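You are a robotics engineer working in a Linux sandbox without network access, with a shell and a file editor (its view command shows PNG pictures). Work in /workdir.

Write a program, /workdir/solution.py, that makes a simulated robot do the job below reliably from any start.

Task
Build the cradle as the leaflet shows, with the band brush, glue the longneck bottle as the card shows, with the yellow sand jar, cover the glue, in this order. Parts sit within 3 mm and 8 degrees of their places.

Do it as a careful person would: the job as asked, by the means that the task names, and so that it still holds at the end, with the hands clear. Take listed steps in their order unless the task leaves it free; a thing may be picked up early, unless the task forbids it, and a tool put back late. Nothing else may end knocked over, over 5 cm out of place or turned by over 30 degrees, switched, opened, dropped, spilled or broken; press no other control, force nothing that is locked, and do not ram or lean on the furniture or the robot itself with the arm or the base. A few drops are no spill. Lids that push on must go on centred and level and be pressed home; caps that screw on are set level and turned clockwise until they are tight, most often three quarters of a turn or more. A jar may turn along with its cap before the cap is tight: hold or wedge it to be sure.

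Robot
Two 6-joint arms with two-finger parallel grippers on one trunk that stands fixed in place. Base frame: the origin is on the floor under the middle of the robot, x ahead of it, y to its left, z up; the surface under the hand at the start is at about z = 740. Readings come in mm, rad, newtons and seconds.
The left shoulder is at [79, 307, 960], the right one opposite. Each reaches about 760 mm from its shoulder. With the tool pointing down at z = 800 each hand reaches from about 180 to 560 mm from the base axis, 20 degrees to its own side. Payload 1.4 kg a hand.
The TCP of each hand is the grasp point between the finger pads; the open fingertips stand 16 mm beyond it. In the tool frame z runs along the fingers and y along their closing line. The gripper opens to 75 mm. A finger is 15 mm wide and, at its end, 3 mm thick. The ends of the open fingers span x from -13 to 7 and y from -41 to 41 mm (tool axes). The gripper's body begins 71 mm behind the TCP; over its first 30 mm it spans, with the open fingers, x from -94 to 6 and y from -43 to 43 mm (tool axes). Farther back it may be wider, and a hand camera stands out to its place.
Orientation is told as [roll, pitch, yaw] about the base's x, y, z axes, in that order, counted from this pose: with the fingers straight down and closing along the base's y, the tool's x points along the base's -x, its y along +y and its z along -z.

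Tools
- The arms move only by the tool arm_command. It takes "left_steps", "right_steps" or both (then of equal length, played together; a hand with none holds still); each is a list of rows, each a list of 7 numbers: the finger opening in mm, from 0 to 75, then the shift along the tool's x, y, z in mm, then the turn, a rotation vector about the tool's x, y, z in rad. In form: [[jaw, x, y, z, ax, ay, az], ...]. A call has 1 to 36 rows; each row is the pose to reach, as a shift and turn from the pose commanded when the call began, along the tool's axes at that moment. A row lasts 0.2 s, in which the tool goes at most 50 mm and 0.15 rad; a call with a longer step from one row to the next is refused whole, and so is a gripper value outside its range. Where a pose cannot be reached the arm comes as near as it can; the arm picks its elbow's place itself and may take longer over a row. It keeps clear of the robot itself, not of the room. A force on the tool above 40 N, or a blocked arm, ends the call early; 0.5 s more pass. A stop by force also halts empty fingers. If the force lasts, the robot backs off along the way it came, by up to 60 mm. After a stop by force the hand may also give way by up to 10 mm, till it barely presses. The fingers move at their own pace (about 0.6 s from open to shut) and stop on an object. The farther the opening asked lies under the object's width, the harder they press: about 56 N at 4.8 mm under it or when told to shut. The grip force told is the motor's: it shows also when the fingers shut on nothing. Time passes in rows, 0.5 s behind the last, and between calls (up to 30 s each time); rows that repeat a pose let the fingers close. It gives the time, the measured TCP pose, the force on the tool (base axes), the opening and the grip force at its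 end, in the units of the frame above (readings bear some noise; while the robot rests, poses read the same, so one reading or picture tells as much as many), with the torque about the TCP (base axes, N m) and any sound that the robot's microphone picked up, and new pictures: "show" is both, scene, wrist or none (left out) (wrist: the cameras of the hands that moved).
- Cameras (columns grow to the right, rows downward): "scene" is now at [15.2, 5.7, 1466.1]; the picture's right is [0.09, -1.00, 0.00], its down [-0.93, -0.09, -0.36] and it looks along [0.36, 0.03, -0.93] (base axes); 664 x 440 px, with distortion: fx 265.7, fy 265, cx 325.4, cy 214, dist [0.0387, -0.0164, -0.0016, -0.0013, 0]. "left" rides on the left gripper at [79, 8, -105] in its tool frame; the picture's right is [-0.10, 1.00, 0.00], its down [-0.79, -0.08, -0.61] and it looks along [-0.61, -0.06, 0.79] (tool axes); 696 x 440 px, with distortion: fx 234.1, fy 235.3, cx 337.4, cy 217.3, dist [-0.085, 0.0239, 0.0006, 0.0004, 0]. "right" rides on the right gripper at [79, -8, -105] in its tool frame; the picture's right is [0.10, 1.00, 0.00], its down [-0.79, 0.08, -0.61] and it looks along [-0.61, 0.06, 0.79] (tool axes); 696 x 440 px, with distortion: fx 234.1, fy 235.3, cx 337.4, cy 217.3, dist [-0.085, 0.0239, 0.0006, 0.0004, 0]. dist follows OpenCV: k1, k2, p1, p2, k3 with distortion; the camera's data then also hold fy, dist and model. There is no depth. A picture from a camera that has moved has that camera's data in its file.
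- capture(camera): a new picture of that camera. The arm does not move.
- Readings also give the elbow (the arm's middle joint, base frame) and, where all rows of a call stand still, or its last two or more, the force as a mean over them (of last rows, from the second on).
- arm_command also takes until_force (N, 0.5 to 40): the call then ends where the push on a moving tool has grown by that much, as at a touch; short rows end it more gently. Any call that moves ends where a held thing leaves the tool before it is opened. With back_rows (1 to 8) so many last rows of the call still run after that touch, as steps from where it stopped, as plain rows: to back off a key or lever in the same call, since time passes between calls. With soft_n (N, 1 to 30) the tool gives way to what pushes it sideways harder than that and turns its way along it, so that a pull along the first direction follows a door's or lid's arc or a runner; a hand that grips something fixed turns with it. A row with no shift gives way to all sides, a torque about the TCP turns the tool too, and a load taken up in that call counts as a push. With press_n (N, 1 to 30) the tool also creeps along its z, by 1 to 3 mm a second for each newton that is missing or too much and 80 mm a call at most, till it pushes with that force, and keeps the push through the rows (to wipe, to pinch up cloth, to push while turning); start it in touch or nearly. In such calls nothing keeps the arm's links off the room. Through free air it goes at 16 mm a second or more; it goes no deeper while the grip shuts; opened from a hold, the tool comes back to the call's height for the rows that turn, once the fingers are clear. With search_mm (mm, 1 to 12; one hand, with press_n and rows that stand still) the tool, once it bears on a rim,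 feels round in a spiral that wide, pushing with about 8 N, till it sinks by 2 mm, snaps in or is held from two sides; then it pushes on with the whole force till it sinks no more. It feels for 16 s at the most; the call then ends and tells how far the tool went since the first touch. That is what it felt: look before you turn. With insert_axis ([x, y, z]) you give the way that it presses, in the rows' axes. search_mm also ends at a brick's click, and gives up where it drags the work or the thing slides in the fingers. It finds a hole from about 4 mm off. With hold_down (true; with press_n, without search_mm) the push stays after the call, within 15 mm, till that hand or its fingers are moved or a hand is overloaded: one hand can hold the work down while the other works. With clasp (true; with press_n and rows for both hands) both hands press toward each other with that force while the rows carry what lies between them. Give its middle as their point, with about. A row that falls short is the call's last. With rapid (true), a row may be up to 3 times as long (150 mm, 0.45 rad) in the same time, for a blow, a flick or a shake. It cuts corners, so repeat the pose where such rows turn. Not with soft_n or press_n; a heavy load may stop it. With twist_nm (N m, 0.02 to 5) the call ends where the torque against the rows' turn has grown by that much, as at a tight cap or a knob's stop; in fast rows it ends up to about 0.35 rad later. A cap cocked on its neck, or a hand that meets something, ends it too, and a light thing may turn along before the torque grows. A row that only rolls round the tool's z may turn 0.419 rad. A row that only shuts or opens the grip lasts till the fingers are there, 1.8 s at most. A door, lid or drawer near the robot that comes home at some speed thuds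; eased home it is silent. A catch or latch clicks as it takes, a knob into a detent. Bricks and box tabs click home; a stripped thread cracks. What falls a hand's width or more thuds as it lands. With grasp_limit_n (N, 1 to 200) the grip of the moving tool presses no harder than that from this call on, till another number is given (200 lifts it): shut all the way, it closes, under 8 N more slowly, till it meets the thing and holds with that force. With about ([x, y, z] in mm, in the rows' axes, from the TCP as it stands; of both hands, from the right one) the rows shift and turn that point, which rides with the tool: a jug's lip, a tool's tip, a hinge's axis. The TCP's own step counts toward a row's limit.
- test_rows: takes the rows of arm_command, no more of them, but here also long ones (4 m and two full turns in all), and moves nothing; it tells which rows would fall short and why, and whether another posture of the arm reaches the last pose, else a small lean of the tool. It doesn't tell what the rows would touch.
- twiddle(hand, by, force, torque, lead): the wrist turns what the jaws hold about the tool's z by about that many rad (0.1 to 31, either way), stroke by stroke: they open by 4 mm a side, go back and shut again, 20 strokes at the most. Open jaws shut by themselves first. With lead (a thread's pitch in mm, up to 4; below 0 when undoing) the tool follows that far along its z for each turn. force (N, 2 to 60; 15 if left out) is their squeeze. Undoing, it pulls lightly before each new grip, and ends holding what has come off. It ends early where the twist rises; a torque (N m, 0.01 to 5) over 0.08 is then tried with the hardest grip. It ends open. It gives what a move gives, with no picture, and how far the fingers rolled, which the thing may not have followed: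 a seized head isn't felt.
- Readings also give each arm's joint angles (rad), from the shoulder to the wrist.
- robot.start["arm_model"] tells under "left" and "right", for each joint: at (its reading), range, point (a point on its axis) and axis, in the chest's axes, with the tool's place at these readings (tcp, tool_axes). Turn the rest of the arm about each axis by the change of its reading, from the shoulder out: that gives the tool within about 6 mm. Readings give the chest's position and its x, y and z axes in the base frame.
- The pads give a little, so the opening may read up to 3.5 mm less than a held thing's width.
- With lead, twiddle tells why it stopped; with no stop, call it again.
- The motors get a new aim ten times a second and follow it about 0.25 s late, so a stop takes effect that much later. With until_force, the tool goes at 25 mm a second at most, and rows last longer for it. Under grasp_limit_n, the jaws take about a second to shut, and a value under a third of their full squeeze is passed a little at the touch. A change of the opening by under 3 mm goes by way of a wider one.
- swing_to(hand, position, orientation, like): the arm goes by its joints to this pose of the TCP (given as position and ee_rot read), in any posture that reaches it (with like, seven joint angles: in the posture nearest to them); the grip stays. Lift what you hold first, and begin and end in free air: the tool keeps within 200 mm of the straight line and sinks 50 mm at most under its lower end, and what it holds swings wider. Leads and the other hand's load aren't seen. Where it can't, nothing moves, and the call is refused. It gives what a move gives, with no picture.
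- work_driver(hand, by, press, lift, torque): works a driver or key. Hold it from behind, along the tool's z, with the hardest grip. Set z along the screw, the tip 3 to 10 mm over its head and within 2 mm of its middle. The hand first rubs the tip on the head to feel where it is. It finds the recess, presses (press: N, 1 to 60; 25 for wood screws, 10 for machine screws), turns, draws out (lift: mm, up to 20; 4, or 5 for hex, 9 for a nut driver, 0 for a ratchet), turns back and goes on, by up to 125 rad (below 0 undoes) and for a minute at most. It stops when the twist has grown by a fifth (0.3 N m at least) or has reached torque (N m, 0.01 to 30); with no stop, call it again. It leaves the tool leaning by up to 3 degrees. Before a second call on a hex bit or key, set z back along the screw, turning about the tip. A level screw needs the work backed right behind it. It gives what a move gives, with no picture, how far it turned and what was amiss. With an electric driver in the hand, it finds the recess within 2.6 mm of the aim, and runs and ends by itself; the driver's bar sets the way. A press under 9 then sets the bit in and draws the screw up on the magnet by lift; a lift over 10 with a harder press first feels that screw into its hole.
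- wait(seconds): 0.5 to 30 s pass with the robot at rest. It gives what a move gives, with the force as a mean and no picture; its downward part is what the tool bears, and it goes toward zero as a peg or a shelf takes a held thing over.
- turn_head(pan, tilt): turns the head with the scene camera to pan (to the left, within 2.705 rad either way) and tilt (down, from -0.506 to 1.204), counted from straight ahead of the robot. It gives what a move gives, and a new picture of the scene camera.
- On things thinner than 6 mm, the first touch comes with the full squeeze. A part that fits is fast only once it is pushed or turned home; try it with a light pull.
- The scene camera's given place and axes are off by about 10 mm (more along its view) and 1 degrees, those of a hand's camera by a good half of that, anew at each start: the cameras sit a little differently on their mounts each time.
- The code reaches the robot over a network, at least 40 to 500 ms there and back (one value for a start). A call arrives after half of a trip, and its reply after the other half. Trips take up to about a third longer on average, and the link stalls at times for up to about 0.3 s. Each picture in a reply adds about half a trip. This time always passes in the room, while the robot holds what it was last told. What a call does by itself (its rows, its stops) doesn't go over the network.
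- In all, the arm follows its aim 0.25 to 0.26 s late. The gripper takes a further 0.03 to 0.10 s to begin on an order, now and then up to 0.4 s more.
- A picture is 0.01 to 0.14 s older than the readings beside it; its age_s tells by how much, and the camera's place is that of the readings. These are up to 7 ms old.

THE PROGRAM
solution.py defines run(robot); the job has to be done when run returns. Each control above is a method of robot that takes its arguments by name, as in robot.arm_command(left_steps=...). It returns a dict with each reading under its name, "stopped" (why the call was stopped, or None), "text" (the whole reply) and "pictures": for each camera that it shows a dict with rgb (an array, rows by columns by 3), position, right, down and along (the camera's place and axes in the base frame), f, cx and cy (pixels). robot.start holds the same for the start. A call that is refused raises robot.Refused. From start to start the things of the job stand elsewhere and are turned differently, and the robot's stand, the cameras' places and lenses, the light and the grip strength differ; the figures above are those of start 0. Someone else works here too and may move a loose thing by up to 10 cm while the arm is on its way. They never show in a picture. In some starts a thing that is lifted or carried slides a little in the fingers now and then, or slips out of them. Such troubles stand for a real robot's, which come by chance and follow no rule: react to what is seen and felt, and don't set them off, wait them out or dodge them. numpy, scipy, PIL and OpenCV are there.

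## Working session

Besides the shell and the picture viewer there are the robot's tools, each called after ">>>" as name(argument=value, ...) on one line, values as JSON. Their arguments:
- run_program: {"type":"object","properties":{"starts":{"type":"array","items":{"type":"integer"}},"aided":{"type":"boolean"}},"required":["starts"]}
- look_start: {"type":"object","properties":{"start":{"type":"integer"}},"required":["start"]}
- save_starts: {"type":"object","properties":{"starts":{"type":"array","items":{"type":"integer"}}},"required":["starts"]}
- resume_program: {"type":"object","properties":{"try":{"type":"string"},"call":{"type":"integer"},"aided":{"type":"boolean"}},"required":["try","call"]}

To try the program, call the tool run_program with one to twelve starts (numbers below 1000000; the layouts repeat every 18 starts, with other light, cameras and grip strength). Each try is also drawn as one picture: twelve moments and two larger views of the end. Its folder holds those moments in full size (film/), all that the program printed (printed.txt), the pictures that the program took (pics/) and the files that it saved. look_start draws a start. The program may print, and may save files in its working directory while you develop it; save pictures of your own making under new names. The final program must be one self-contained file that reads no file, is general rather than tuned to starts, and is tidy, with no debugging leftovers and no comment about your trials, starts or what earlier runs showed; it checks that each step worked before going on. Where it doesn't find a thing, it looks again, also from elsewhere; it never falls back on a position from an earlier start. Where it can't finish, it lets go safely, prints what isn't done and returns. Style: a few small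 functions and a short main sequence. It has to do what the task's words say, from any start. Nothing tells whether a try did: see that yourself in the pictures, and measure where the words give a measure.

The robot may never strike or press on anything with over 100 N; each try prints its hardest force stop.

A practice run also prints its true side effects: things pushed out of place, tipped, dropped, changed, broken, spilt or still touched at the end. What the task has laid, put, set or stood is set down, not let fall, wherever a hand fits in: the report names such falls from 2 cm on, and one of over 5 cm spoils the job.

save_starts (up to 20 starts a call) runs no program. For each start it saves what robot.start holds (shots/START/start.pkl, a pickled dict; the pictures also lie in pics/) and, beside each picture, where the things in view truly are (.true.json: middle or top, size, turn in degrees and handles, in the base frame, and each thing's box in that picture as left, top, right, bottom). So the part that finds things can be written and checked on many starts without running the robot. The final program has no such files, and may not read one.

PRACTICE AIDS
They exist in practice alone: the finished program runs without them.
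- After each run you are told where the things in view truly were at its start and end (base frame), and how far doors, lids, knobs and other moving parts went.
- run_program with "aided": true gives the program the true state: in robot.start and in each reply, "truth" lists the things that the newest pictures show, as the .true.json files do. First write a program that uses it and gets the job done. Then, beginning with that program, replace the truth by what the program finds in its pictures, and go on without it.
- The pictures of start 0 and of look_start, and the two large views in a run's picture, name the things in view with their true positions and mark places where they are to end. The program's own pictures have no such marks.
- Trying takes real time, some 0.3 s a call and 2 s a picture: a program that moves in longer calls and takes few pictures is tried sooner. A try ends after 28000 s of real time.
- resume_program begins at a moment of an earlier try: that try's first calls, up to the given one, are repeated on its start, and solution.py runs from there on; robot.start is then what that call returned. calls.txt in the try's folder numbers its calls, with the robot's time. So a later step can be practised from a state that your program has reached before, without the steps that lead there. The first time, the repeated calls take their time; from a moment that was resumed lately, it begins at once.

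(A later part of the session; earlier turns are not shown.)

```bash
cd /workdir && cat dev/view.py dev/calib.py tmp/c6.py; cat tmp/table.txt
```

```text
import pickle, numpy as np, cv2, sys, glob
def rundir(run):
    a=str(run).split(":"); return sorted(glob.glob(f"/workdir/runs/{int(a[0]):03d}_*"+("t"+a[1] if len(a)>1 else "")))[0]
def load(run):
    return pickle.load(open(rundir(run)+'/log.pkl','rb'))
def pics(run):
    return [(c,p,r) for r in load(run) for c,p in r.get('pictures',{}).items()]
def sheet(ims,cols,path='/workdir/tmp/v.png'):
    h=max(i.shape[0] for i in ims); w=max(i.shape[1] for i in ims)
    rows=-(-len(ims)//cols); out=np.zeros((rows*h,cols*w,3),np.uint8)
    for k,i in enumerate(ims): out[k//cols*h:k//cols*h+i.shape[0],k%cols*w:k%cols*w+i.shape[1]]=i
    cv2.imwrite(path,out)
def prep(rgb,s=1,flip=True,crop=None,label=None):
    im=rgb[:,:,::-1]
    if flip: im=im[::-1,::-1]
    if crop: im=im[crop[1]:crop[3],crop[0]:crop[2]]
    im=cv2.resize(np.ascontiguousarray(im),None,fx=s,fy=s,interpolation=cv2.INTER_CUBIC if s>1 else cv2.INTER_AREA)
    if label is not None: cv2.putText(im,str(label),(5,20),0,.7,(0,255,255),2)
    return im
if __name__=='__main__':
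    P=pics(sys.argv[1]); idx=eval(sys.argv[2]); s=float(sys.argv[3]); cols=int(sys.argv[4]); crop=eval(sys.argv[5]) if len(sys.argv)>5 else None
    print(len(P))
    sheet([prep(P[i][1]['rgb'],s,P[i][0]!='scene',crop,i) for i in idx],cols)
COL=[(255,0,0),(0,150,0),(0,0,255),(0,160,200),(200,0,200),(160,160,0),(0,0,0)]
def plot(series,title='',w=420,h=280,line=True):
    im=np.full((h,w,3),255,np.uint8)
    X=np.concatenate([np.asarray(s[0],float) for s in series]); Y=np.concatenate([np.asarray(s[1],float) for s in series])
    x0,x1,y0,y1=np.nanmin(X),np.nanmax(X)+1e-9,np.nanmin(Y),np.nanmax(Y)+1e-9
    f=lambda x,y:(int(45+(x-x0)/(x1-x0)*(w-55)),int(h-20-(y-y0)/(y1-y0)*(h-40)))
    for t in np.linspace(0,1,5):
        x=x0+t*(x1-x0); y=y0+t*(y1-y0)
        cv2.line(im,f(x,y0),f(x,y1),(225,)*3); cv2.line(im,f(x0,y),f(x1,y),(225,)*3)
        cv2.putText(im,f'{x:.4g}',(f(x,y0)[0]-20,h-5),0,.35,(0,0,0)); cv2.putText(im,f'{y:.4g}',(0,f(x0,y)[1]+3),0,.35,(0,0,0))
    for k,(xs,ys) in enumerate(series):
        P=[f(x,y) for x,y in zip(xs,ys) if np.isfinite(y)]
        for p in P: cv2.circle(im,p,2,COL[k%7],-1)
        if line: cv2.polylines(im,[np.array(P)],False,COL[k%7],1,cv2.LINE_AA)
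    cv2.putText(im,title,(50,14),0,.45,(0,0,0))
    return im
def Kof(p): return np.array([[p['f'],0,p['cx']],[0,p['fy'],p['cy']],[0,0,1]])
def camT(p):
    T=np.eye(4); u,_,v=np.linalg.svd(np.c_[p['right'],p['down'],p['along']]); T[:3,:3]=u@v; T[:3,3]=p['position']; return T
def proj(p,X):
    x,y=X[...,0]/X[...,2],X[...,1]/X[...,2]; k1,k2,p1,p2,_=p['dist']; r=x*x+y*y; g=1+k1*r+k2*r*r
    return np.stack([p['f']*(x*g+2*p1*x*y+p2*(r+2*x*x))+p['cx'],p['fy']*(y*g+p1*(r+2*y*y)+2*p2*x*y)+p['cy']],-1)
def rect(p,T,xr,yr,s=6,grid=10,gamma=1):
    "T: plane frame in camera; returns ortho picture"
    xs=np.arange(xr[0],xr[1],1/s); ys=np.arange(yr[1],yr[0],-1/s); X,Y=np.meshgrid(xs,ys)
    uv=proj(p,X[...,None]*T[:3,0]+Y[...,None]*T[:3,1]+T[:3,3]).astype(np.float32)
    im=cv2.remap(np.ascontiguousarray(p['rgb'][:,:,::-1]),uv[...,0],uv[...,1],cv2.INTER_CUBIC)
    im=((im/255.)**gamma*255).astype(np.uint8)
    if not grid: return im
    ov=im.copy()
    for x in range(int(np.ceil(xr[0]/grid))*grid,int(xr[1]),grid):
        u=int(round((x-xr[0])*s)); cv2.line(ov,(u,0),(u,len(ys)),(255,255,0)); cv2.putText(ov,str(x),(u+1,10),0,.35,(0,255,255)); cv2.putText(im,str(x),(u+1,10),0,.35,(0,255,255))
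    for y in range(int(np.ceil(yr[0]/grid))*grid,int(yr[1]),grid):
        v=int(round((yr[1]-y)*s)); cv2.line(ov,(0,v),(len(xs),v),(255,255,0)); cv2.putText(ov,str(y),(0,v-2),0,.35,(0,255,255)); cv2.putText(im,str(y),(0,v-2),0,.35,(0,255,255))
    return cv2.addWeighted(im,.7,ov,.3,0)
import sys; sys.path.insert(0,'/workdir/dev')
from view import *
import lib0
exec(open('/workdir/src/a_geometry.py').read()); exec(open('/workdir/src/c_vision.py').read())
np.set_printoptions(suppress=True,linewidth=200,precision=2)
def mount(h):
    s=lib0.SIDE[h]; rv={'left':[-.497,-.5475,1.602],'right':[-.5335,-.4837,1.4157]}[h]
    return from_step([79,8*s,-105,*rv])
def bed_solid(v):
    S=block(-150,150,-72,72,-16,0)
    for x,y,w,l in np.reshape(v,(-1,4)): S=S+mark(oblong(x-w/2,x+w/2,y-l/2,y+l/2,0))
    return S
BED=[-136.8,0,9.5,32.4, -118,0,9.5,70.4, -26,0,9.5,70.4, 40.7,0,63.2,105, 40.7,62.5,75,6, 88,0,9.5,48.4]
def overlay(pic,lasts,s=1.5,crop=None,flip=True,label=None):
    im=cv2.resize(np.ascontiguousarray(pic.rgb[:,:,::-1]),None,fx=s,fy=s,interpolation=cv2.INTER_CUBIC)
    for px,gaps,clear,share in lasts:
        for p,g,c in zip(px,gaps,clear):
            cv2.circle(im,tuple(np.int32(((p+.5)*s-.5)*8)),7,(0,255,0) if c>.3 and abs(g)<1 else (255,0,255),-1,cv2.LINE_AA,3)
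    if flip: im=im[::-1,::-1]
    if crop: im=im[int(crop[1]*s):int(crop[3]*s),int(crop[0]*s):int(crop[2]*s)]
    im=np.ascontiguousarray(im)
    if label is not None: cv2.putText(im,str(label),(5,20),0,.6,(0,255,255),2)
    return im
def outline_ix(self, thing, triangles, count=250):
        seen = inv(self.camera.pose) @ thing.pose
        edges = thing.solid.edges
        facing = (edges[:, 2:] * unit(inv(seen)[:3, 3] - edges[:, :2].mean(1))[:, None]).sum(2)
        ix=np.flatnonzero((facing.max(1) > 0) & ((facing.min(1) <= 0) | thing.solid.sharp & (facing.min(1) > 0.15))); edges=edges[ix]
        lengths = norm(np.diff(self.project(apply(seen, edges[:, :2])), axis=1)[:, 0], axis=1) + 1e-9
        marks = np.arange(0.5, lengths.sum(), max(2.0, lengths.sum() / count))
        which = np.searchsorted(lengths.cumsum(), marks); t=((lengths.cumsum()[which] - marks) / lengths[which])[:, None]
        along = edges[which, 1] - edges[which, 0]
        points = edges[which, 1] - along * t
        keep = self.shows(self.project(apply(seen, points)))
        keep[keep] = ~hidden(apply(seen, points[keep]), triangles)
        return points[keep], unit(along[keep]), ix[which[keep]], t[keep]
def batch(views,make,v0,sig,reaches=(3,3,2,2,1.5,1,1,1),far=330):
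    """views: list of (pic, things) each with own room whose covariance is the prior about its present state; make(v)->{name:solid}"""
    v=np.array(v0,float); sig=np.ones(len(v))*sig
    st=[[getattr(pic,'prior',None) or pic.room.state(),None] for pic,_ in views]
    for s,(pic,_) in zip(st,views):
        s[1]=np.concatenate([to_step(inv(a)@f.local) for a,f in zip(s[0][0],pic.room.frames)])
    for reach in reaches:
        S=make(v); D={k:[] for k in S}
        for j in range(len(v)):
            S2=make(v+.01*np.eye(len(v))[j])
            for k in S: D[k].append((S2[k].edges[:,:2]-S[k].edges[:,:2])*100)
        D={k:np.array(d) for k,d in D.items()}
        H=np.diag(1/sig**2); b=H@(np.array(v0)-v); back=[]; res=[]
        for s,(pic,things) in zip(st,views):
            room=pic.room; room.restore(*s)
            for f in room.frames:
                if f.name in S: f.solid=S[f.name]
            view=inv(pic.camera.pose); tri=np.concatenate([apply(view@f.pose,f.solid.triangles) for f in room.frames])
            A=[];B=[];G=[];W=[]; pic.lasts=[]
            for th in things:
                if norm(th.place-pic.camera.place)>far: continue
                pts,dirs,ix,t=outline_ix(pic,th,tri)
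                if len(pts)<10: continue
                px,n,mv=pic.linearise([(th,pts,dirs)]); g,c=pic.nearest_edges(px,n,reach)
                sl=np.einsum('nji,ni->nj',(pic.pixels(apply(th.pose,pts[:,None]+.01*np.eye(3)))-px[:,None])*100,n)
                B.append(np.einsum('knj,nj->nk',D[th.name][:,ix,1]*(1-t)+D[th.name][:,ix,0]*t,sl)); A.append(np.einsum('ni,nij->nj',n,mv)); G.append(g); W.append(c/(1+(g/(.6*reach))**2)**2)
                pic.lasts.append((px,g,c,0))
            if not A: back.append(None); continue
            A,B,G,W=map(np.concatenate,(A,B,G,W)); res.append(G[W>.2]); G=G+A@s[1]; Pr=s[0][1]
            Q=Pr@inv(np.eye(len(Pr))+(A.T*W)@A@Pr); AB=(A.T*W)@B; AG=(A.T*W)@G
            H=H+(B.T*W)@B-AB.T@Q@AB; b=b+(B.T*W)@G-AB.T@Q@AG; back.append((Q,AB,AG))
        dv=np.linalg.solve(H,b); v=v+dv
        for s,k in zip(st,back):
            if k: s[1]=k[0]@(k[2]-k[1]@dv)
        res=np.concatenate(res)
    print('n',len(res),'rms',res.std())
    for s,(pic,_) in zip(st,views): pic.room.restore(*s); pic.change=s[1]
    return v,np.sqrt(np.diag(inv(H)))
def fingers(v,jaw):
    S=block(-94,8,-60,60,-200,-58).unmarked()
    for s in (1,-1):
        rings=[[(xb,s*(jaw/2+i),z),(xf,s*(jaw/2+i),z),(xf,s*(jaw/2+t),z),(xb,s*(jaw/2+i+1.5),z)][::s] for z,xb,xf,i,t in np.reshape(v,(-1,5))]
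        S=S+loft(rings,179)
    return S
exec(open('dev/calib.py').read())
FV=[-60,-66,4,2,23, -48,-56,4,1.5,23, -10,-24,4,.5,8, 8,-11,4,0,4, 17,-6,4,0,1.5]
def rounded(w,l,r,z):
    return [((w-r)*sx+r*np.cos(a*DEG),(l-r)*sy+r*np.sin(a*DEG),z) for k,(sx,sy) in enumerate(((1,1),(-1,1),(-1,-1),(1,-1))) for a in 90*k+np.array([0,30,60,90])]
SH={
'bed':(lambda v:bed_solid([v[0],0,v[1],v[2],v[3],0,v[4],v[5],v[6],0,v[4],v[5],v[7],0,v[8],v[9],v[10],v[11],v[12],v[13],v[14],0,v[15],v[16]]),[-136.8,9.5,32.4,-118,9.5,70.4,-26,40.7,63.2,105,40.7,62.5,75,6,88,9.5,48.4]),
'cheek':(lambda v:plate([(v[0],0),(v[0],v[1]),(v[2],v[1]),(v[2],v[3]),(v[4],v[5]),(v[6],v[5]),(v[7],v[8]),(v[7],v[9]),(v[10],v[9]),(v[10],v[11]),(v[12],v[13]),(v[14],v[15])],v[16]),[35,11,45,39,42,42,29.5,27,38,27,21,33,19,36,11,29,9]),
'fork':(lambda v:plate([(v[0],0),(v[0],11),(v[1],11),(v[1],v[2]),(v[3],v[4]),(v[5],v[4]),(v[6],v[7]),(v[8],v[9])],v[10]),[24,30,66,27,69,18.5,15,56,6,48,9]),
'stop':(lambda v:plate([(v[0],0),(v[0],11),(v[1],11),(v[1],v[2]),(v[3],v[4])],v[5])+lathe([(-6,v[6]),(6,v[6])],shift(z=v[7])@ry(90)),[16,24,74,14,86,9,15,63]),
'guard':(lambda v:plate([(v[0],0),(v[0],v[1]),(v[2],v[3])],v[4]),[37,88,30,96,5]),
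'roller':(lambda v:lathe([(-v[0],v[1]),(-v[2],v[3]),(v[2],v[3]),(v[0],v[1])],ry(90))+lathe([(-v[4],v[5]),(v[4],v[5])],ry(90)),[41,10,40,11,54,2.5]),
'pan':(lambda v:loft([rounded(v[0],v[1],v[2],0),rounded(v[3],v[4],v[2],v[5])]),[31,52,6,31,52,22]),
'tray':(lambda v:block(-v[0],v[0],-v[1],v[1],0,v[2]).see_through()+block(-v[0],v[0],v[3],v[1],6,42)+mark(oblong(-v[4],v[4],-v[5],v[5],v[2])),[130,150,12,146,126,146]),
'tray2':(lambda v:block(-v[0],v[0],-v[1],v[1],0,v[2]).see_through()+block(-v[0],v[0],v[3],v[1],6,42)+mark(oblong(-v[4],v[4],-v[5],v[5],v[2])),[130,80,12,76,126,76]),
'bottle':(lambda v:lathe([(0,v[0]),(4,v[1]),(v[2],v[1]),(128,v[3]),(142,v[4]),(152,v[5]),(162,v[6]),(184,v[7])],ry(90),80)+lathe([(v[8],v[9]),(v[10],v[11])],ry(90))+lathe([(v[10],v[12]),(v[13],v[12])],ry(90)),[27,30,118,27,20.3,16.8,15.4,14.3,184,14.6,208,13.5,13,228]),
'brush':(lambda v:lathe([(-91.5,1),(-87,v[0]),(-81,v[1]),(-72,v[2]),(-50,v[3]),(-35,v[4]),(20,v[5]),(70,v[6]),(v[7],v[8])],ry(90),60),[3.7,5,3,3.2,4.3,3.7,2.8,91.5,1.6]),
'crank':(lambda v:lathe([(0,v[0]),(2,v[1]),(v[2],v[3])],ry(90))+lathe([(v[2],v[4]),(v[5],v[4])],ry(90))+block(v[5],v[6],v[7],v[8],-v[9],v[9])+lathe([(v[6],v[10]),(v[11]-1.5,v[10]),(v[11],v[10]-1.5)],shift(y=v[12])@ry(90)),[7.5,9,16,9.3,12,42,50,-10,36,8,6.5,74,28]),
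'glue':(lambda v:lathe([(0,v[0]),(5,v[1]),(v[2],v[1]),(v[3],v[4]),(v[5],v[6])],crease=80)+lathe([(v[5],v[6]),(v[7],v[6])]),[30,33,68,76,30,80,24,93]),
'sand':(lambda v:lathe([(0,v[0]),(3,v[1]),(v[2],v[1]),(68,v[3]),(v[4],v[3])],crease=70),[21,23,62,21.5,78]),
}
def make(v):
    out={};i=0
    for k,(f,v0) in SH.items(): out[k]=f(v[i:i+len(v0)]); i+=len(v0)
    return out
v0=np.concatenate([v for f,v in SH.values()]).astype(float); S=make(v0); views=[]
for run in ('6:1','6:19','6:37'):
  P=pics(run)
  for i in [*range(3,17),*range(21,35)]:
    h,p,r=P[i]
    room=Room(); tool=Frame(room,'tool',fingers(FV,75)); tool.assume(None,lib0.read(r['prev'],h)@from_step([0,0,0,0,-.03,.02] if h=='left' else [0,3,0,0,-.055,-.035]),spread(4,4,1.5,1))
    cam=Frame(room,'cam'); cam.assume(tool,mount(h),spread(3,7,.4,.4)); pic=Picture(cam,p); pic.fit(tool)
    F=[]
    def add(n,par,T,sp): f=Frame(room,n,S[n]); f.assume(par,T,sp); F.append(f); return f
    add('bed',None,shift(445,55,756)@rz(-90),spread(.3,0,0,.2))
    if h=='left':
        tray=add('tray',None,shift(433,373.6,740)@rz(-85.3),spread(.5,0,0,.3))
        for n,T in (('cheek',shift(-95,75,6)),('cheek',shift(-40,75,6)),('stop',shift(15,75,6)),('fork',shift(75,75,6)),('guard',shift(-62,-2,6)@rz(90)),('roller',shift(-62,-105,22)),('roller',shift(-62,-50,22))): add(n,tray,T,spread(.3,.1,.3,.3))
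        add('pan',None,shift(367,300,746)@rz(-85),spread(.5,0,0,.5))
    else:
        tray=add('tray2',None,shift(515,-255,740)@rz(-90),spread(.5,0,0,.3))
        add('bottle',tray,shift(-116,28,39),spread(.5,.3,.3,.3)); add('brush',tray,shift(-42.4,-45,25.3),spread(.5,.3,.7,.3))
        add('crank',None,shift(460,-443,751)@rz(24)@shift(-37,-12,0),spread(1,1,4,2))
        add('glue',None,shift(308,-347,740),spread(.5,0,0,0)); add('sand',None,shift(345,-189,740),spread(.5,0,0,0))
    pic.prior=room.state(); pic.fit(*[f for f in F if norm(f.place-cam.place)<400],need=0); pic.maps={}; views.append((pic,F)); pic.tag=(run,i,h,r['prev'])
v,sd=batch(views,make,v0,1.0)
i=0
for k,(f,a) in SH.items(): print(k,v[i:i+len(a)]); i+=len(a)
pickle.dump([(p.tag,p.camera.pose) for p,_ in views],open('tmp/camposes.pkl','wb'))
sheet([overlay(views[i][0],views[i][0].lasts,1.5,(170,210,540,440)) for i in (0,3,7,9,16,19,21,25,27)],3)
band brush
   0 (346 -154 765 | 183 10 10 | 91 1)
   1 (470 -212 765 | 183 10 10 | 90 1)
   2 (420 -212 765 | 183 10 10 | 90 1)
   3 (367 -216 765 | 183 10 10 | 94 1)
   4 (420 -313 765 | 183 10 10 | 90 1)
   5 (470 -213 765 | 183 10 10 | 90 1)
   6 (474 -176 765 | 183 10 10 | 85 1)
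   7 (507 -287 765 | 183 10 10 | 90 1)
   8 (470 -412 765 | 183 10 10 | 90 1)
   9 (529 -166 765 | 183 10 10 | 91 1)
   10 (513 -213 765 | 183 10 10 | 89 1)
   11 (510 -210 765 | 183 10 10 | 89 1)
   12 (510 -218 765 | 183 10 10 | 92 1)
   13 (530 -266 765 | 183 10 10 | 88 1)
   14 (518 -246 765 | 183 10 10 | 89 1)
   15 (525 -376 765 | 183 10 10 | 89 1)
   16 (372 -203 765 | 183 10 10 | 90 1)
   17 (420 -213 765 | 183 10 10 | 90 1)
bottle and brush tray
   0 (392 -196 761 | 260 160 42 | -89 0)
   1 (515 -255 761 | 260 160 42 | -90 0)
   2 (465 -255 761 | 260 160 42 | -90 0)
   3 (414 -255 761 | 260 160 42 | -86 0)
   4 (465 -355 761 | 260 160 42 | -90 0)
   5 (515 -255 761 | 260 160 42 | -90 0)
   6 (515 -222 761 | 260 160 42 | -95 0)
   7 (552 -329 761 | 260 160 42 | -90 0)
   8 (515 -455 761 | 260 160 42 | -90 0)
   9 (575 -208 761 | 260 160 42 | -89 0)
   10 (558 -256 761 | 260 160 42 | -91 0)
   11 (555 -253 761 | 260 160 42 | -91 0)
   12 (557 -259 761 | 260 160 42 | -88 0)
   13 (574 -309 761 | 260 160 42 | -92 0)
   14 (562 -290 761 | 260 160 42 | -91 0)
   15
   16 (417 -245 761 | 260 160 42 | -90 0)
   17 (465 -255 761 | 260 160 42 | -90 0)
catch pan
   0 (298 345 757 | 62 104 22 | 120 0)
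   1 (367 300 757 | 62 104 22 | -85 0)
   2 (575 359 751 | 62 104 22 | 1 0)
   3 (210 132 751 | 62 104 22 | -19 0)
   4 (255 -1 751 | 62 104 22 | 170 0)
   5 (350 278 757 | 62 104 22 | -87 0)
   6 (379 273 757 | 62 104 22 | -84 0)
   7 (460 265 757 | 62 104 22 | -102 0)
   8 (343 121 757 | 62 104 22 | -91 0)
   9 (426 384 757 | 62 104 22 | 93 0)
   10 (434 313 757 | 62 104 22 | 11 0)
   11 (423 308 757 | 62 104 22 | -82 0)
   12 (394 308 757 | 62 104 22 | -92 0)
   13 (417 221 757 | 62 104 22 | -89 0)
   14 (430 205 757 | 62 104 22 | -85 0)
   15 (410 158 757 | 62 104 22 | -91 0)
   16 (247 292 757 | 62 104 22 | 110 0)
   17 (301 317 757 | 62 104 22 | -89 0)
cradle bed
   0 (345 105 748 | 300 144 16 | -90 0)
   1 (445 55 748 | 300 144 16 | -90 0)
   2 (395 55 748 | 300 144 16 | -90 0)
   3 (345 55 748 | 300 144 16 | -90 0)
   4 (395 -45 748 | 300 144 16 | -90 0)
   5 (387 42 748 | 300 144 16 | 87 0)
   6 (422 85 748 | 300 144 16 | 0 0)
   7 (495 5 748 | 300 144 16 | -90 0)
   8 (480 -145 748 | 300 144 16 | -70 0)
   9 (495 105 748 | 300 144 16 | -90 0)
   10 (480 117 748 | 300 144 16 | -176 0)
   11 (495 55 748 | 300 144 16 | -90 0)
   12 (495 55 748 | 300 144 16 | -90 0)
   13 (494 -45 748 | 300 144 16 | -15 0)
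   14 (486 -5 748 | 300 144 16 | -22 0)
   15 (495 -95 748 | 300 144 16 | -90 0)
   16 (321 59 748 | 300 144 16 | -172 0)
   17 (395 55 748 | 300 144 16 | -90 0)
cradle parts tray
   0 (339 411 761 | 260 300 42 | -93 0)
   1 (433 374 761 | 260 300 42 | -85 0)
   2 (389 375 761 | 260 300 42 | -93 0)
   3 (335 380 761 | 260 300 42 | -90 0)
   4 (381 285 761 | 260 300 42 | -87 0)
   5 (418 349 761 | 260 300 42 | -87 0)
   6 (444 348 761 | 260 300 42 | -84 0)
   7 (499 328 761 | 260 300 42 | -87 0)
   8 (417 188 761 | 260 300 42 | -91 0)
   9 (479 432 761 | 260 300 42 | -92 0)
   10 (466 377 761 | 260 300 42 | -90 0)
   11 (485 385 761 | 260 300 42 | -82 0)
   12 (469 373 761 | 260 300 42 | -92 0)
   13 (488 290 761 | 260 300 42 | -89 0)
   14 (496 279 761 | 260 300 42 | -85 0)
   15 (484 224 761 | 260 300 42 | -91 0)
   16 (325 347 761 | 260 300 42 | -89 0)
   17 (371 387 761 | 260 300 42 | -89 0)
crank cork
   0 (363 -313 759 | 48 24 74 | -72 90)
   1 (460 -443 751 | 48 24 74 | 114 90)
   2 (342 -397 751 | 48 24 74 | 113 90)
   3 (330 -379 756 | 48 24 74 | 10 90)
   4 (373 -478 751 | 48 24 74 | -25 90)
   5 (355 -425 751 | 48 24 74 | 106 90)
   6 (467 -426 751 | 48 24 74 | -7 90)
   7 (618 -130 751 | 48 24 74 | 62 90)
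   8 (324 -432 751 | 48 24 74 | 11 90)
   9 (621 -25 751 | 48 24 74 | -64 90)
   10 (481 -364 766 | 48 24 74 | 97 47)
   11 (508 -366 759 | 48 24 74 | -129 95)
   12 (360 -66 751 | 48 24 74 | 151 90)
   13 (493 -481 751 | 48 24 74 | -114 90)
   14 (429 -460 751 | 48 24 74 | 96 90)
   15 (652 -200 751 | 48 24 74 | -24 90)
   16 (312 -428 751 | 48 24 74 | 94 90)
   17 (367 -203 752 | 48 24 74 | -38 98)
end stop
   0 (413 392 789 | 12 48 86 | -93 0)
   1 (509 365 789 | 12 48 86 | -85 0)
   2 (463 357 789 | 12 48 86 | -93 0)
   3 (410 366 789 | 12 48 86 | -90 0)
   4 (457 274 789 | 12 48 86 | -87 0)
   5 (494 337 789 | 12 48 86 | -87 0)
   6 (520 341 789 | 12 48 86 | -84 0)
   7 (574 317 789 | 12 48 86 | -87 0)
   8 (491 172 789 | 12 48 86 | -91 0)
   9 (553 414 789 | 12 48 86 | -92 0)
   10 (541 362 789 | 12 48 86 | -90 0)
   11 (561 381 789 | 12 48 86 | -82 0)
   12 (543 355 789 | 12 48 86 | -92 0)
   13 (563 277 789 | 12 48 86 | -89 0)
   14 (572 270 789 | 12 48 86 | -85 0)
   15 (558 207 789 | 12 48 86 | -91 0)
   16 (400 333 789 | 12 48 86 | -89 0)
   17 (446 373 789 | 12 48 86 | -89 0)
glue jar
   0 (210 -257 787 | 67 67 94 | 96 0)
   1 (308 -347 787 | 67 67 94 | 104 0)
   2 (313 -310 787 | 67 67 94 | 95 0)
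   3 (231 -332 787 | 67 67 94 | 67 0)
   4 (290 -436 787 | 67 67 94 | 78 0)
   5 (315 -280 787 | 67 67 94 | 110 0)
   6 (321 -343 787 | 67 67 94 | 57 0)
   7 (389 -383 787 | 67 67 94 | 62 0)
   8 (369 -522 787 | 67 67 94 | 96 0)
   9 (403 -302 787 | 67 67 94 | 99 0)
   10 (411 -293 787 | 67 67 94 | 82 0)
   11 (405 -354 787 | 67 67 94 | 78 0)
   12 (398 -285 787 | 67 67 94 | 121 0)
   13 (409 -314 787 | 67 67 94 | 62 0)
   14 (411 -370 787 | 67 67 94 | 87 0)
   15 (372 -491 787 | 67 67 94 | 56 0)
   16 (223 -299 787 | 67 67 94 | 75 0)
   17 (277 -344 787 | 67 67 94 | 104 0)
longneck bottle
   0 (420 -193 779 | 60 60 228 | 111 90)
   1 (543 -253 779 | 60 60 228 | 106 90)
   2 (493 -253 779 | 60 60 228 | 106 90)
   3 (442 -252 779 | 60 60 228 | 115 90)
   4 (493 -353 779 | 60 60 228 | 112 90)
   5 (543 -253 779 | 60 60 228 | 106 90)
   6 (543 -223 779 | 60 60 228 | 102 90)
   7 (580 -327 779 | 60 60 228 | 106 90)
   8 (543 -453 779 | 60 60 228 | 106 90)
   9 (602 -205 779 | 60 60 228 | 107 90)
   10 (586 -255 779 | 60 60 228 | 109 90)
   11 (583 -251 779 | 60 60 228 | 110 90)
   12 (584 -256 779 | 60 60 228 | 108 90)
   13 (602 -308 779 | 60 60 228 | 104 90)
   14 (590 -288 779 | 60 60 228 | 105 90)
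   15 (597 -417 779 | 60 60 228 | 106 90)
   16 (445 -243 779 | 60 60 228 | 106 90)
   17 (493 -253 779 | 60 60 228 | 111 90)
neck fork
   0 (410 333 780 | 9 60 69 | -93 0)
   1 (514 305 780 | 9 60 69 | -85 0)
   2 (460 297 780 | 9 60 69 | -93 0)
   3 (410 306 780 | 9 60 69 | -90 0)
   4 (460 215 780 | 9 60 69 | -87 0)
   5 (497 277 780 | 9 60 69 | -87 0)
   6 (526 281 780 | 9 60 69 | -84 0)
   7 (577 257 780 | 9 60 69 | -87 0)
   8 (490 112 780 | 9 60 69 | -91 0)
   9 (551 354 780 | 9 60 69 | -92 0)
   10 (541 302 780 | 9 60 69 | -90 0)
   11 (569 321 780 | 9 60 69 | -82 0)
   12 (541 295 780 | 9 60 69 | -92 0)
   13 (564 217 780 | 9 60 69 | -89 0)
   14 (577 210 780 | 9 60 69 | -85 0)
   15 (557 148 780 | 9 60 69 | -91 0)
   16 (401 273 780 | 9 60 69 | -89 0)
   17 (448 313 780 | 9 60 69 | -89 0)
roller cheek
   0 (419 502 767 | 9 90 42 | -93 0) (416 447 767 | 9 90 42 | -93 0)
   1 (500 474 767 | 9 90 42 | -85 0) (505 420 767 | 9 90 42 | -85 0)
   2 (468 466 767 | 9 90 42 | -93 0) (465 411 767 | 9 90 42 | -93 0)
   3 (409 476 767 | 9 90 42 | -90 0) (409 421 767 | 9 90 42 | -90 0)
   4 (451 384 767 | 9 90 42 | -87 0) (454 329 767 | 9 90 42 | -87 0)
   5 (489 447 767 | 9 90 42 | -87 0) (492 392 767 | 9 90 42 | -87 0)
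   6 (509 450 767 | 9 90 42 | -84 0) (515 396 767 | 9 90 42 | -84 0)
   7 (570 426 767 | 9 90 42 | -87 0) (572 372 767 | 9 90 42 | -87 0)
   8 (494 281 767 | 9 90 42 | -91 0) (492 226 767 | 9 90 42 | -91 0)
   9 (557 524 767 | 9 90 42 | -92 0) (555 469 767 | 9 90 42 | -92 0)
   10 (541 472 767 | 9 90 42 | -90 0) (541 417 767 | 9 90 42 | -90 0)
   11 (546 490 767 | 9 90 42 | -82 0) (554 435 767 | 9 90 42 | -82 0)
   12 (548 465 767 | 9 90 42 | -92 0) (545 410 767 | 9 90 42 | -92 0)
   13 (560 387 767 | 9 90 42 | -89 0) (562 332 767 | 9 90 42 | -89 0)
   14 (563 380 767 | 9 90 42 | -85 0) (568 325 767 | 9 90 42 | -85 0)
   15 (561 317 767 | 9 90 42 | -91 0) (559 262 767 | 9 90 42 | -91 0)
   16 (399 443 767 | 9 90 42 | -89 0) (400 388 767 | 9 90 42 | -89 0)
   17 (444 483 767 | 9 90 42 | -89 0) (445 428 767 | 9 90 42 | -89 0)
rubber roller
   0 (237 478 762 | 22 22 108 | -5 90) (292 476 762 | 22 22 108 | -5 90)
   1 (324 427 762 | 22 22 108 | -46 90) (378 431 762 | 22 22 108 | -46 90)
   2 (287 442 762 | 22 22 108 | -92 90) (342 439 762 | 22 22 108 | -92 90)
   3 (229 441 762 | 22 22 108 | -85 90) (284 442 762 | 22 22 108 | -85 90)
   4 (273 342 762 | 22 22 108 | -83 90) (328 345 762 | 22 22 108 | -83 90)
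   5 (311 406 762 | 22 22 108 | -48 90) (366 408 762 | 22 22 108 | -48 90)
   6 (333 400 762 | 22 22 108 | -45 90) (388 405 762 | 22 22 108 | -45 90)
   7 (391 385 762 | 22 22 108 | -64 90) (446 388 762 | 22 22 108 | -64 90)
   8 (313 252 762 | 22 22 108 | -52 90) (368 251 762 | 22 22 108 | -52 90)
   9 (376 498 762 | 22 22 108 | -68 90) (431 496 762 | 22 22 108 | -68 90)
   10 (361 439 762 | 22 22 108 | -71 90) (416 439 762 | 22 22 108 | -71 90)
   11 (372 432 762 | 22 22 108 | -43 90) (427 440 762 | 22 22 108 | -43 90)
   12 (366 439 762 | 22 22 108 | -53 90) (421 437 762 | 22 22 108 | -53 90)
   13 (381 350 762 | 22 22 108 | -50 90) (436 351 762 | 22 22 108 | -50 90)
   14 (387 332 762 | 22 22 108 | -46 90) (442 337 762 | 22 22 108 | -46 90)
   15 (380 288 762 | 22 22 108 | -52 90) (435 287 762 | 22 22 108 | -52 90)
   16 (220 408 762 | 22 22 108 | -53 90) (275 409 762 | 22 22 108 | -53 90)
   17 (265 446 762 | 22 22 108 | -50 90) (320 448 762 | 22 22 108 | -50 90)
sand guard
   0 (340 473 794 | 74 5 96 | -93 0)
   1 (426 435 794 | 74 5 96 | -85 0)
   2 (390 437 794 | 74 5 96 | -93 0)
   3 (332 442 794 | 74 5 96 | -90 0)
   4 (376 347 794 | 74 5 96 | -87 0)
   5 (414 411 794 | 74 5 96 | -87 0)
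   6 (436 410 794 | 74 5 96 | -84 0)
   7 (494 390 794 | 74 5 96 | -87 0)
   8 (416 250 794 | 74 5 96 | -91 0)
   9 (479 494 794 | 74 5 96 | -92 0)
   10 (464 439 794 | 74 5 96 | -90 0)
   11 (474 446 794 | 74 5 96 | -82 0)
   12 (469 435 794 | 74 5 96 | -92 0)
   13 (484 352 794 | 74 5 96 | -89 0)
   14 (489 341 794 | 74 5 96 | -85 0)
   15 (483 286 794 | 74 5 96 | -91 0)
   16 (323 409 794 | 74 5 96 | -89 0)
   17 (368 449 794 | 74 5 96 | -89 0)
yellow sand jar
   0 (211 71 779 | 47 47 78 | -146 0)
   1 (345 -189 779 | 47 47 78 | -53 0)
   2 (255 152 779 | 47 47 78 | 11 0)
   3 (279 -207 779 | 47 47 78 | 163 0)
   4 (275 -272 779 | 47 47 78 | -168 0)
   5 (387 -176 779 | 47 47 78 | 75 0)
   6 (317 -174 779 | 47 47 78 | 9 0)
   7 (360 -198 779 | 47 47 78 | -64 0)
   8 (313 -168 779 | 47 47 78 | -53 0)
   9 (404 -148 779 | 47 47 78 | 58 0)
   10 (347 -18 779 | 47 47 78 | 16 0)
   11 (396 -244 779 | 47 47 78 | -125 0)
   12 (410 -163 779 | 47 47 78 | 38 0)
   13 (349 -212 779 | 47 47 78 | 61 0)
   14 (390 -270 779 | 47 47 78 | 152 0)
   15 (339 -96 779 | 47 47 78 | -5 0)
   16 (276 -169 779 | 47 47 78 | 71 0)
   17 (276 -247 779 | 47 47 78 | -137 0)
```

View /workdir/start0/pics/000_scene.png

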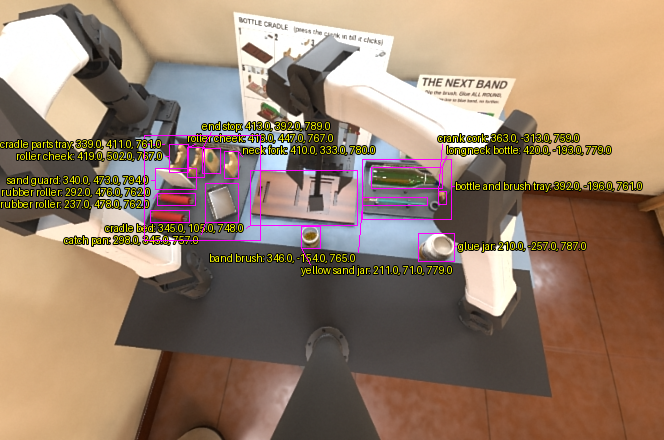

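```bash
cd /workdir && ls runs/007_start2 runs/007_start2/pics | head -30; cat dev/e1.py; python3 dev/view.py 6:1 "[3,7,10,14,21,25]" 1 2
```

```text
runs/007_start2:
calls.txt
film
film.png
log.pkl
pics
printed.txt
solution.py

runs/007_start2/pics:
000_left.json
000_left.png
000_right.json
000_right.png
000_scene.json
000_scene.png
003_scene.json
003_scene.png
006_left.json
006_left.png
010_left.json
010_left.png
014_left.json
014_left.png
017_left.json
017_left.png
021_left.json
021_left.png
024_left.json
024_left.png
def run(robot):
    L=Arm(robot,'left'); R=Arm(robot,'right')
    LOG.append(robot.start)
    b=np.array([t for t in robot.start['truth'] if t['name']=='cradle bed'][0]['centre'])
    rng=np.random.default_rng(int(robot.start['left_position'][0]*10))
    gop(L,pose([250,480,970])); gop(R,pose([250,-480,970]))
    r=robot.turn_head(pan=0,tilt=1.1); LOG.append(r)
    for A in (L,R):
        n=0
        while n<32:
            Rm=(rz(rng.uniform(-3,3))@ry(rng.uniform(-.9,.3))@rx(rng.normal()*.35))[:3,:3]@R0
            d=Rm@np.array([-.2,0,.98]); p=b+rng.normal(size=3)*[15,30,0]-d*rng.uniform(200,280)-Rm@[79,0,-105]
            P=T_(Rm,p)
            if p[2]<860 or ik(A.h,P,.05) is None or np.abs(ik(A.h,P)-ik(A.h,A.cmd)).max()>2.2: continue
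            a0,a1=ik(A.h,A.cmd),ik(A.h,P)
            if min(fk(A.h,a0+(a1-a0)*t)[2,3] for t in np.linspace(0,1,9))<850: continue
            gop(A,P,jaw=float(rng.choice([75,75,75,60,40,25,9,0]))); A.rows([P]*2); A.snap(); n+=1
        gop(A,pose([300,200*SIDE[A.h],970])); gop(A,pose([250,480*SIDE[A.h],970]))
    save()
38
```

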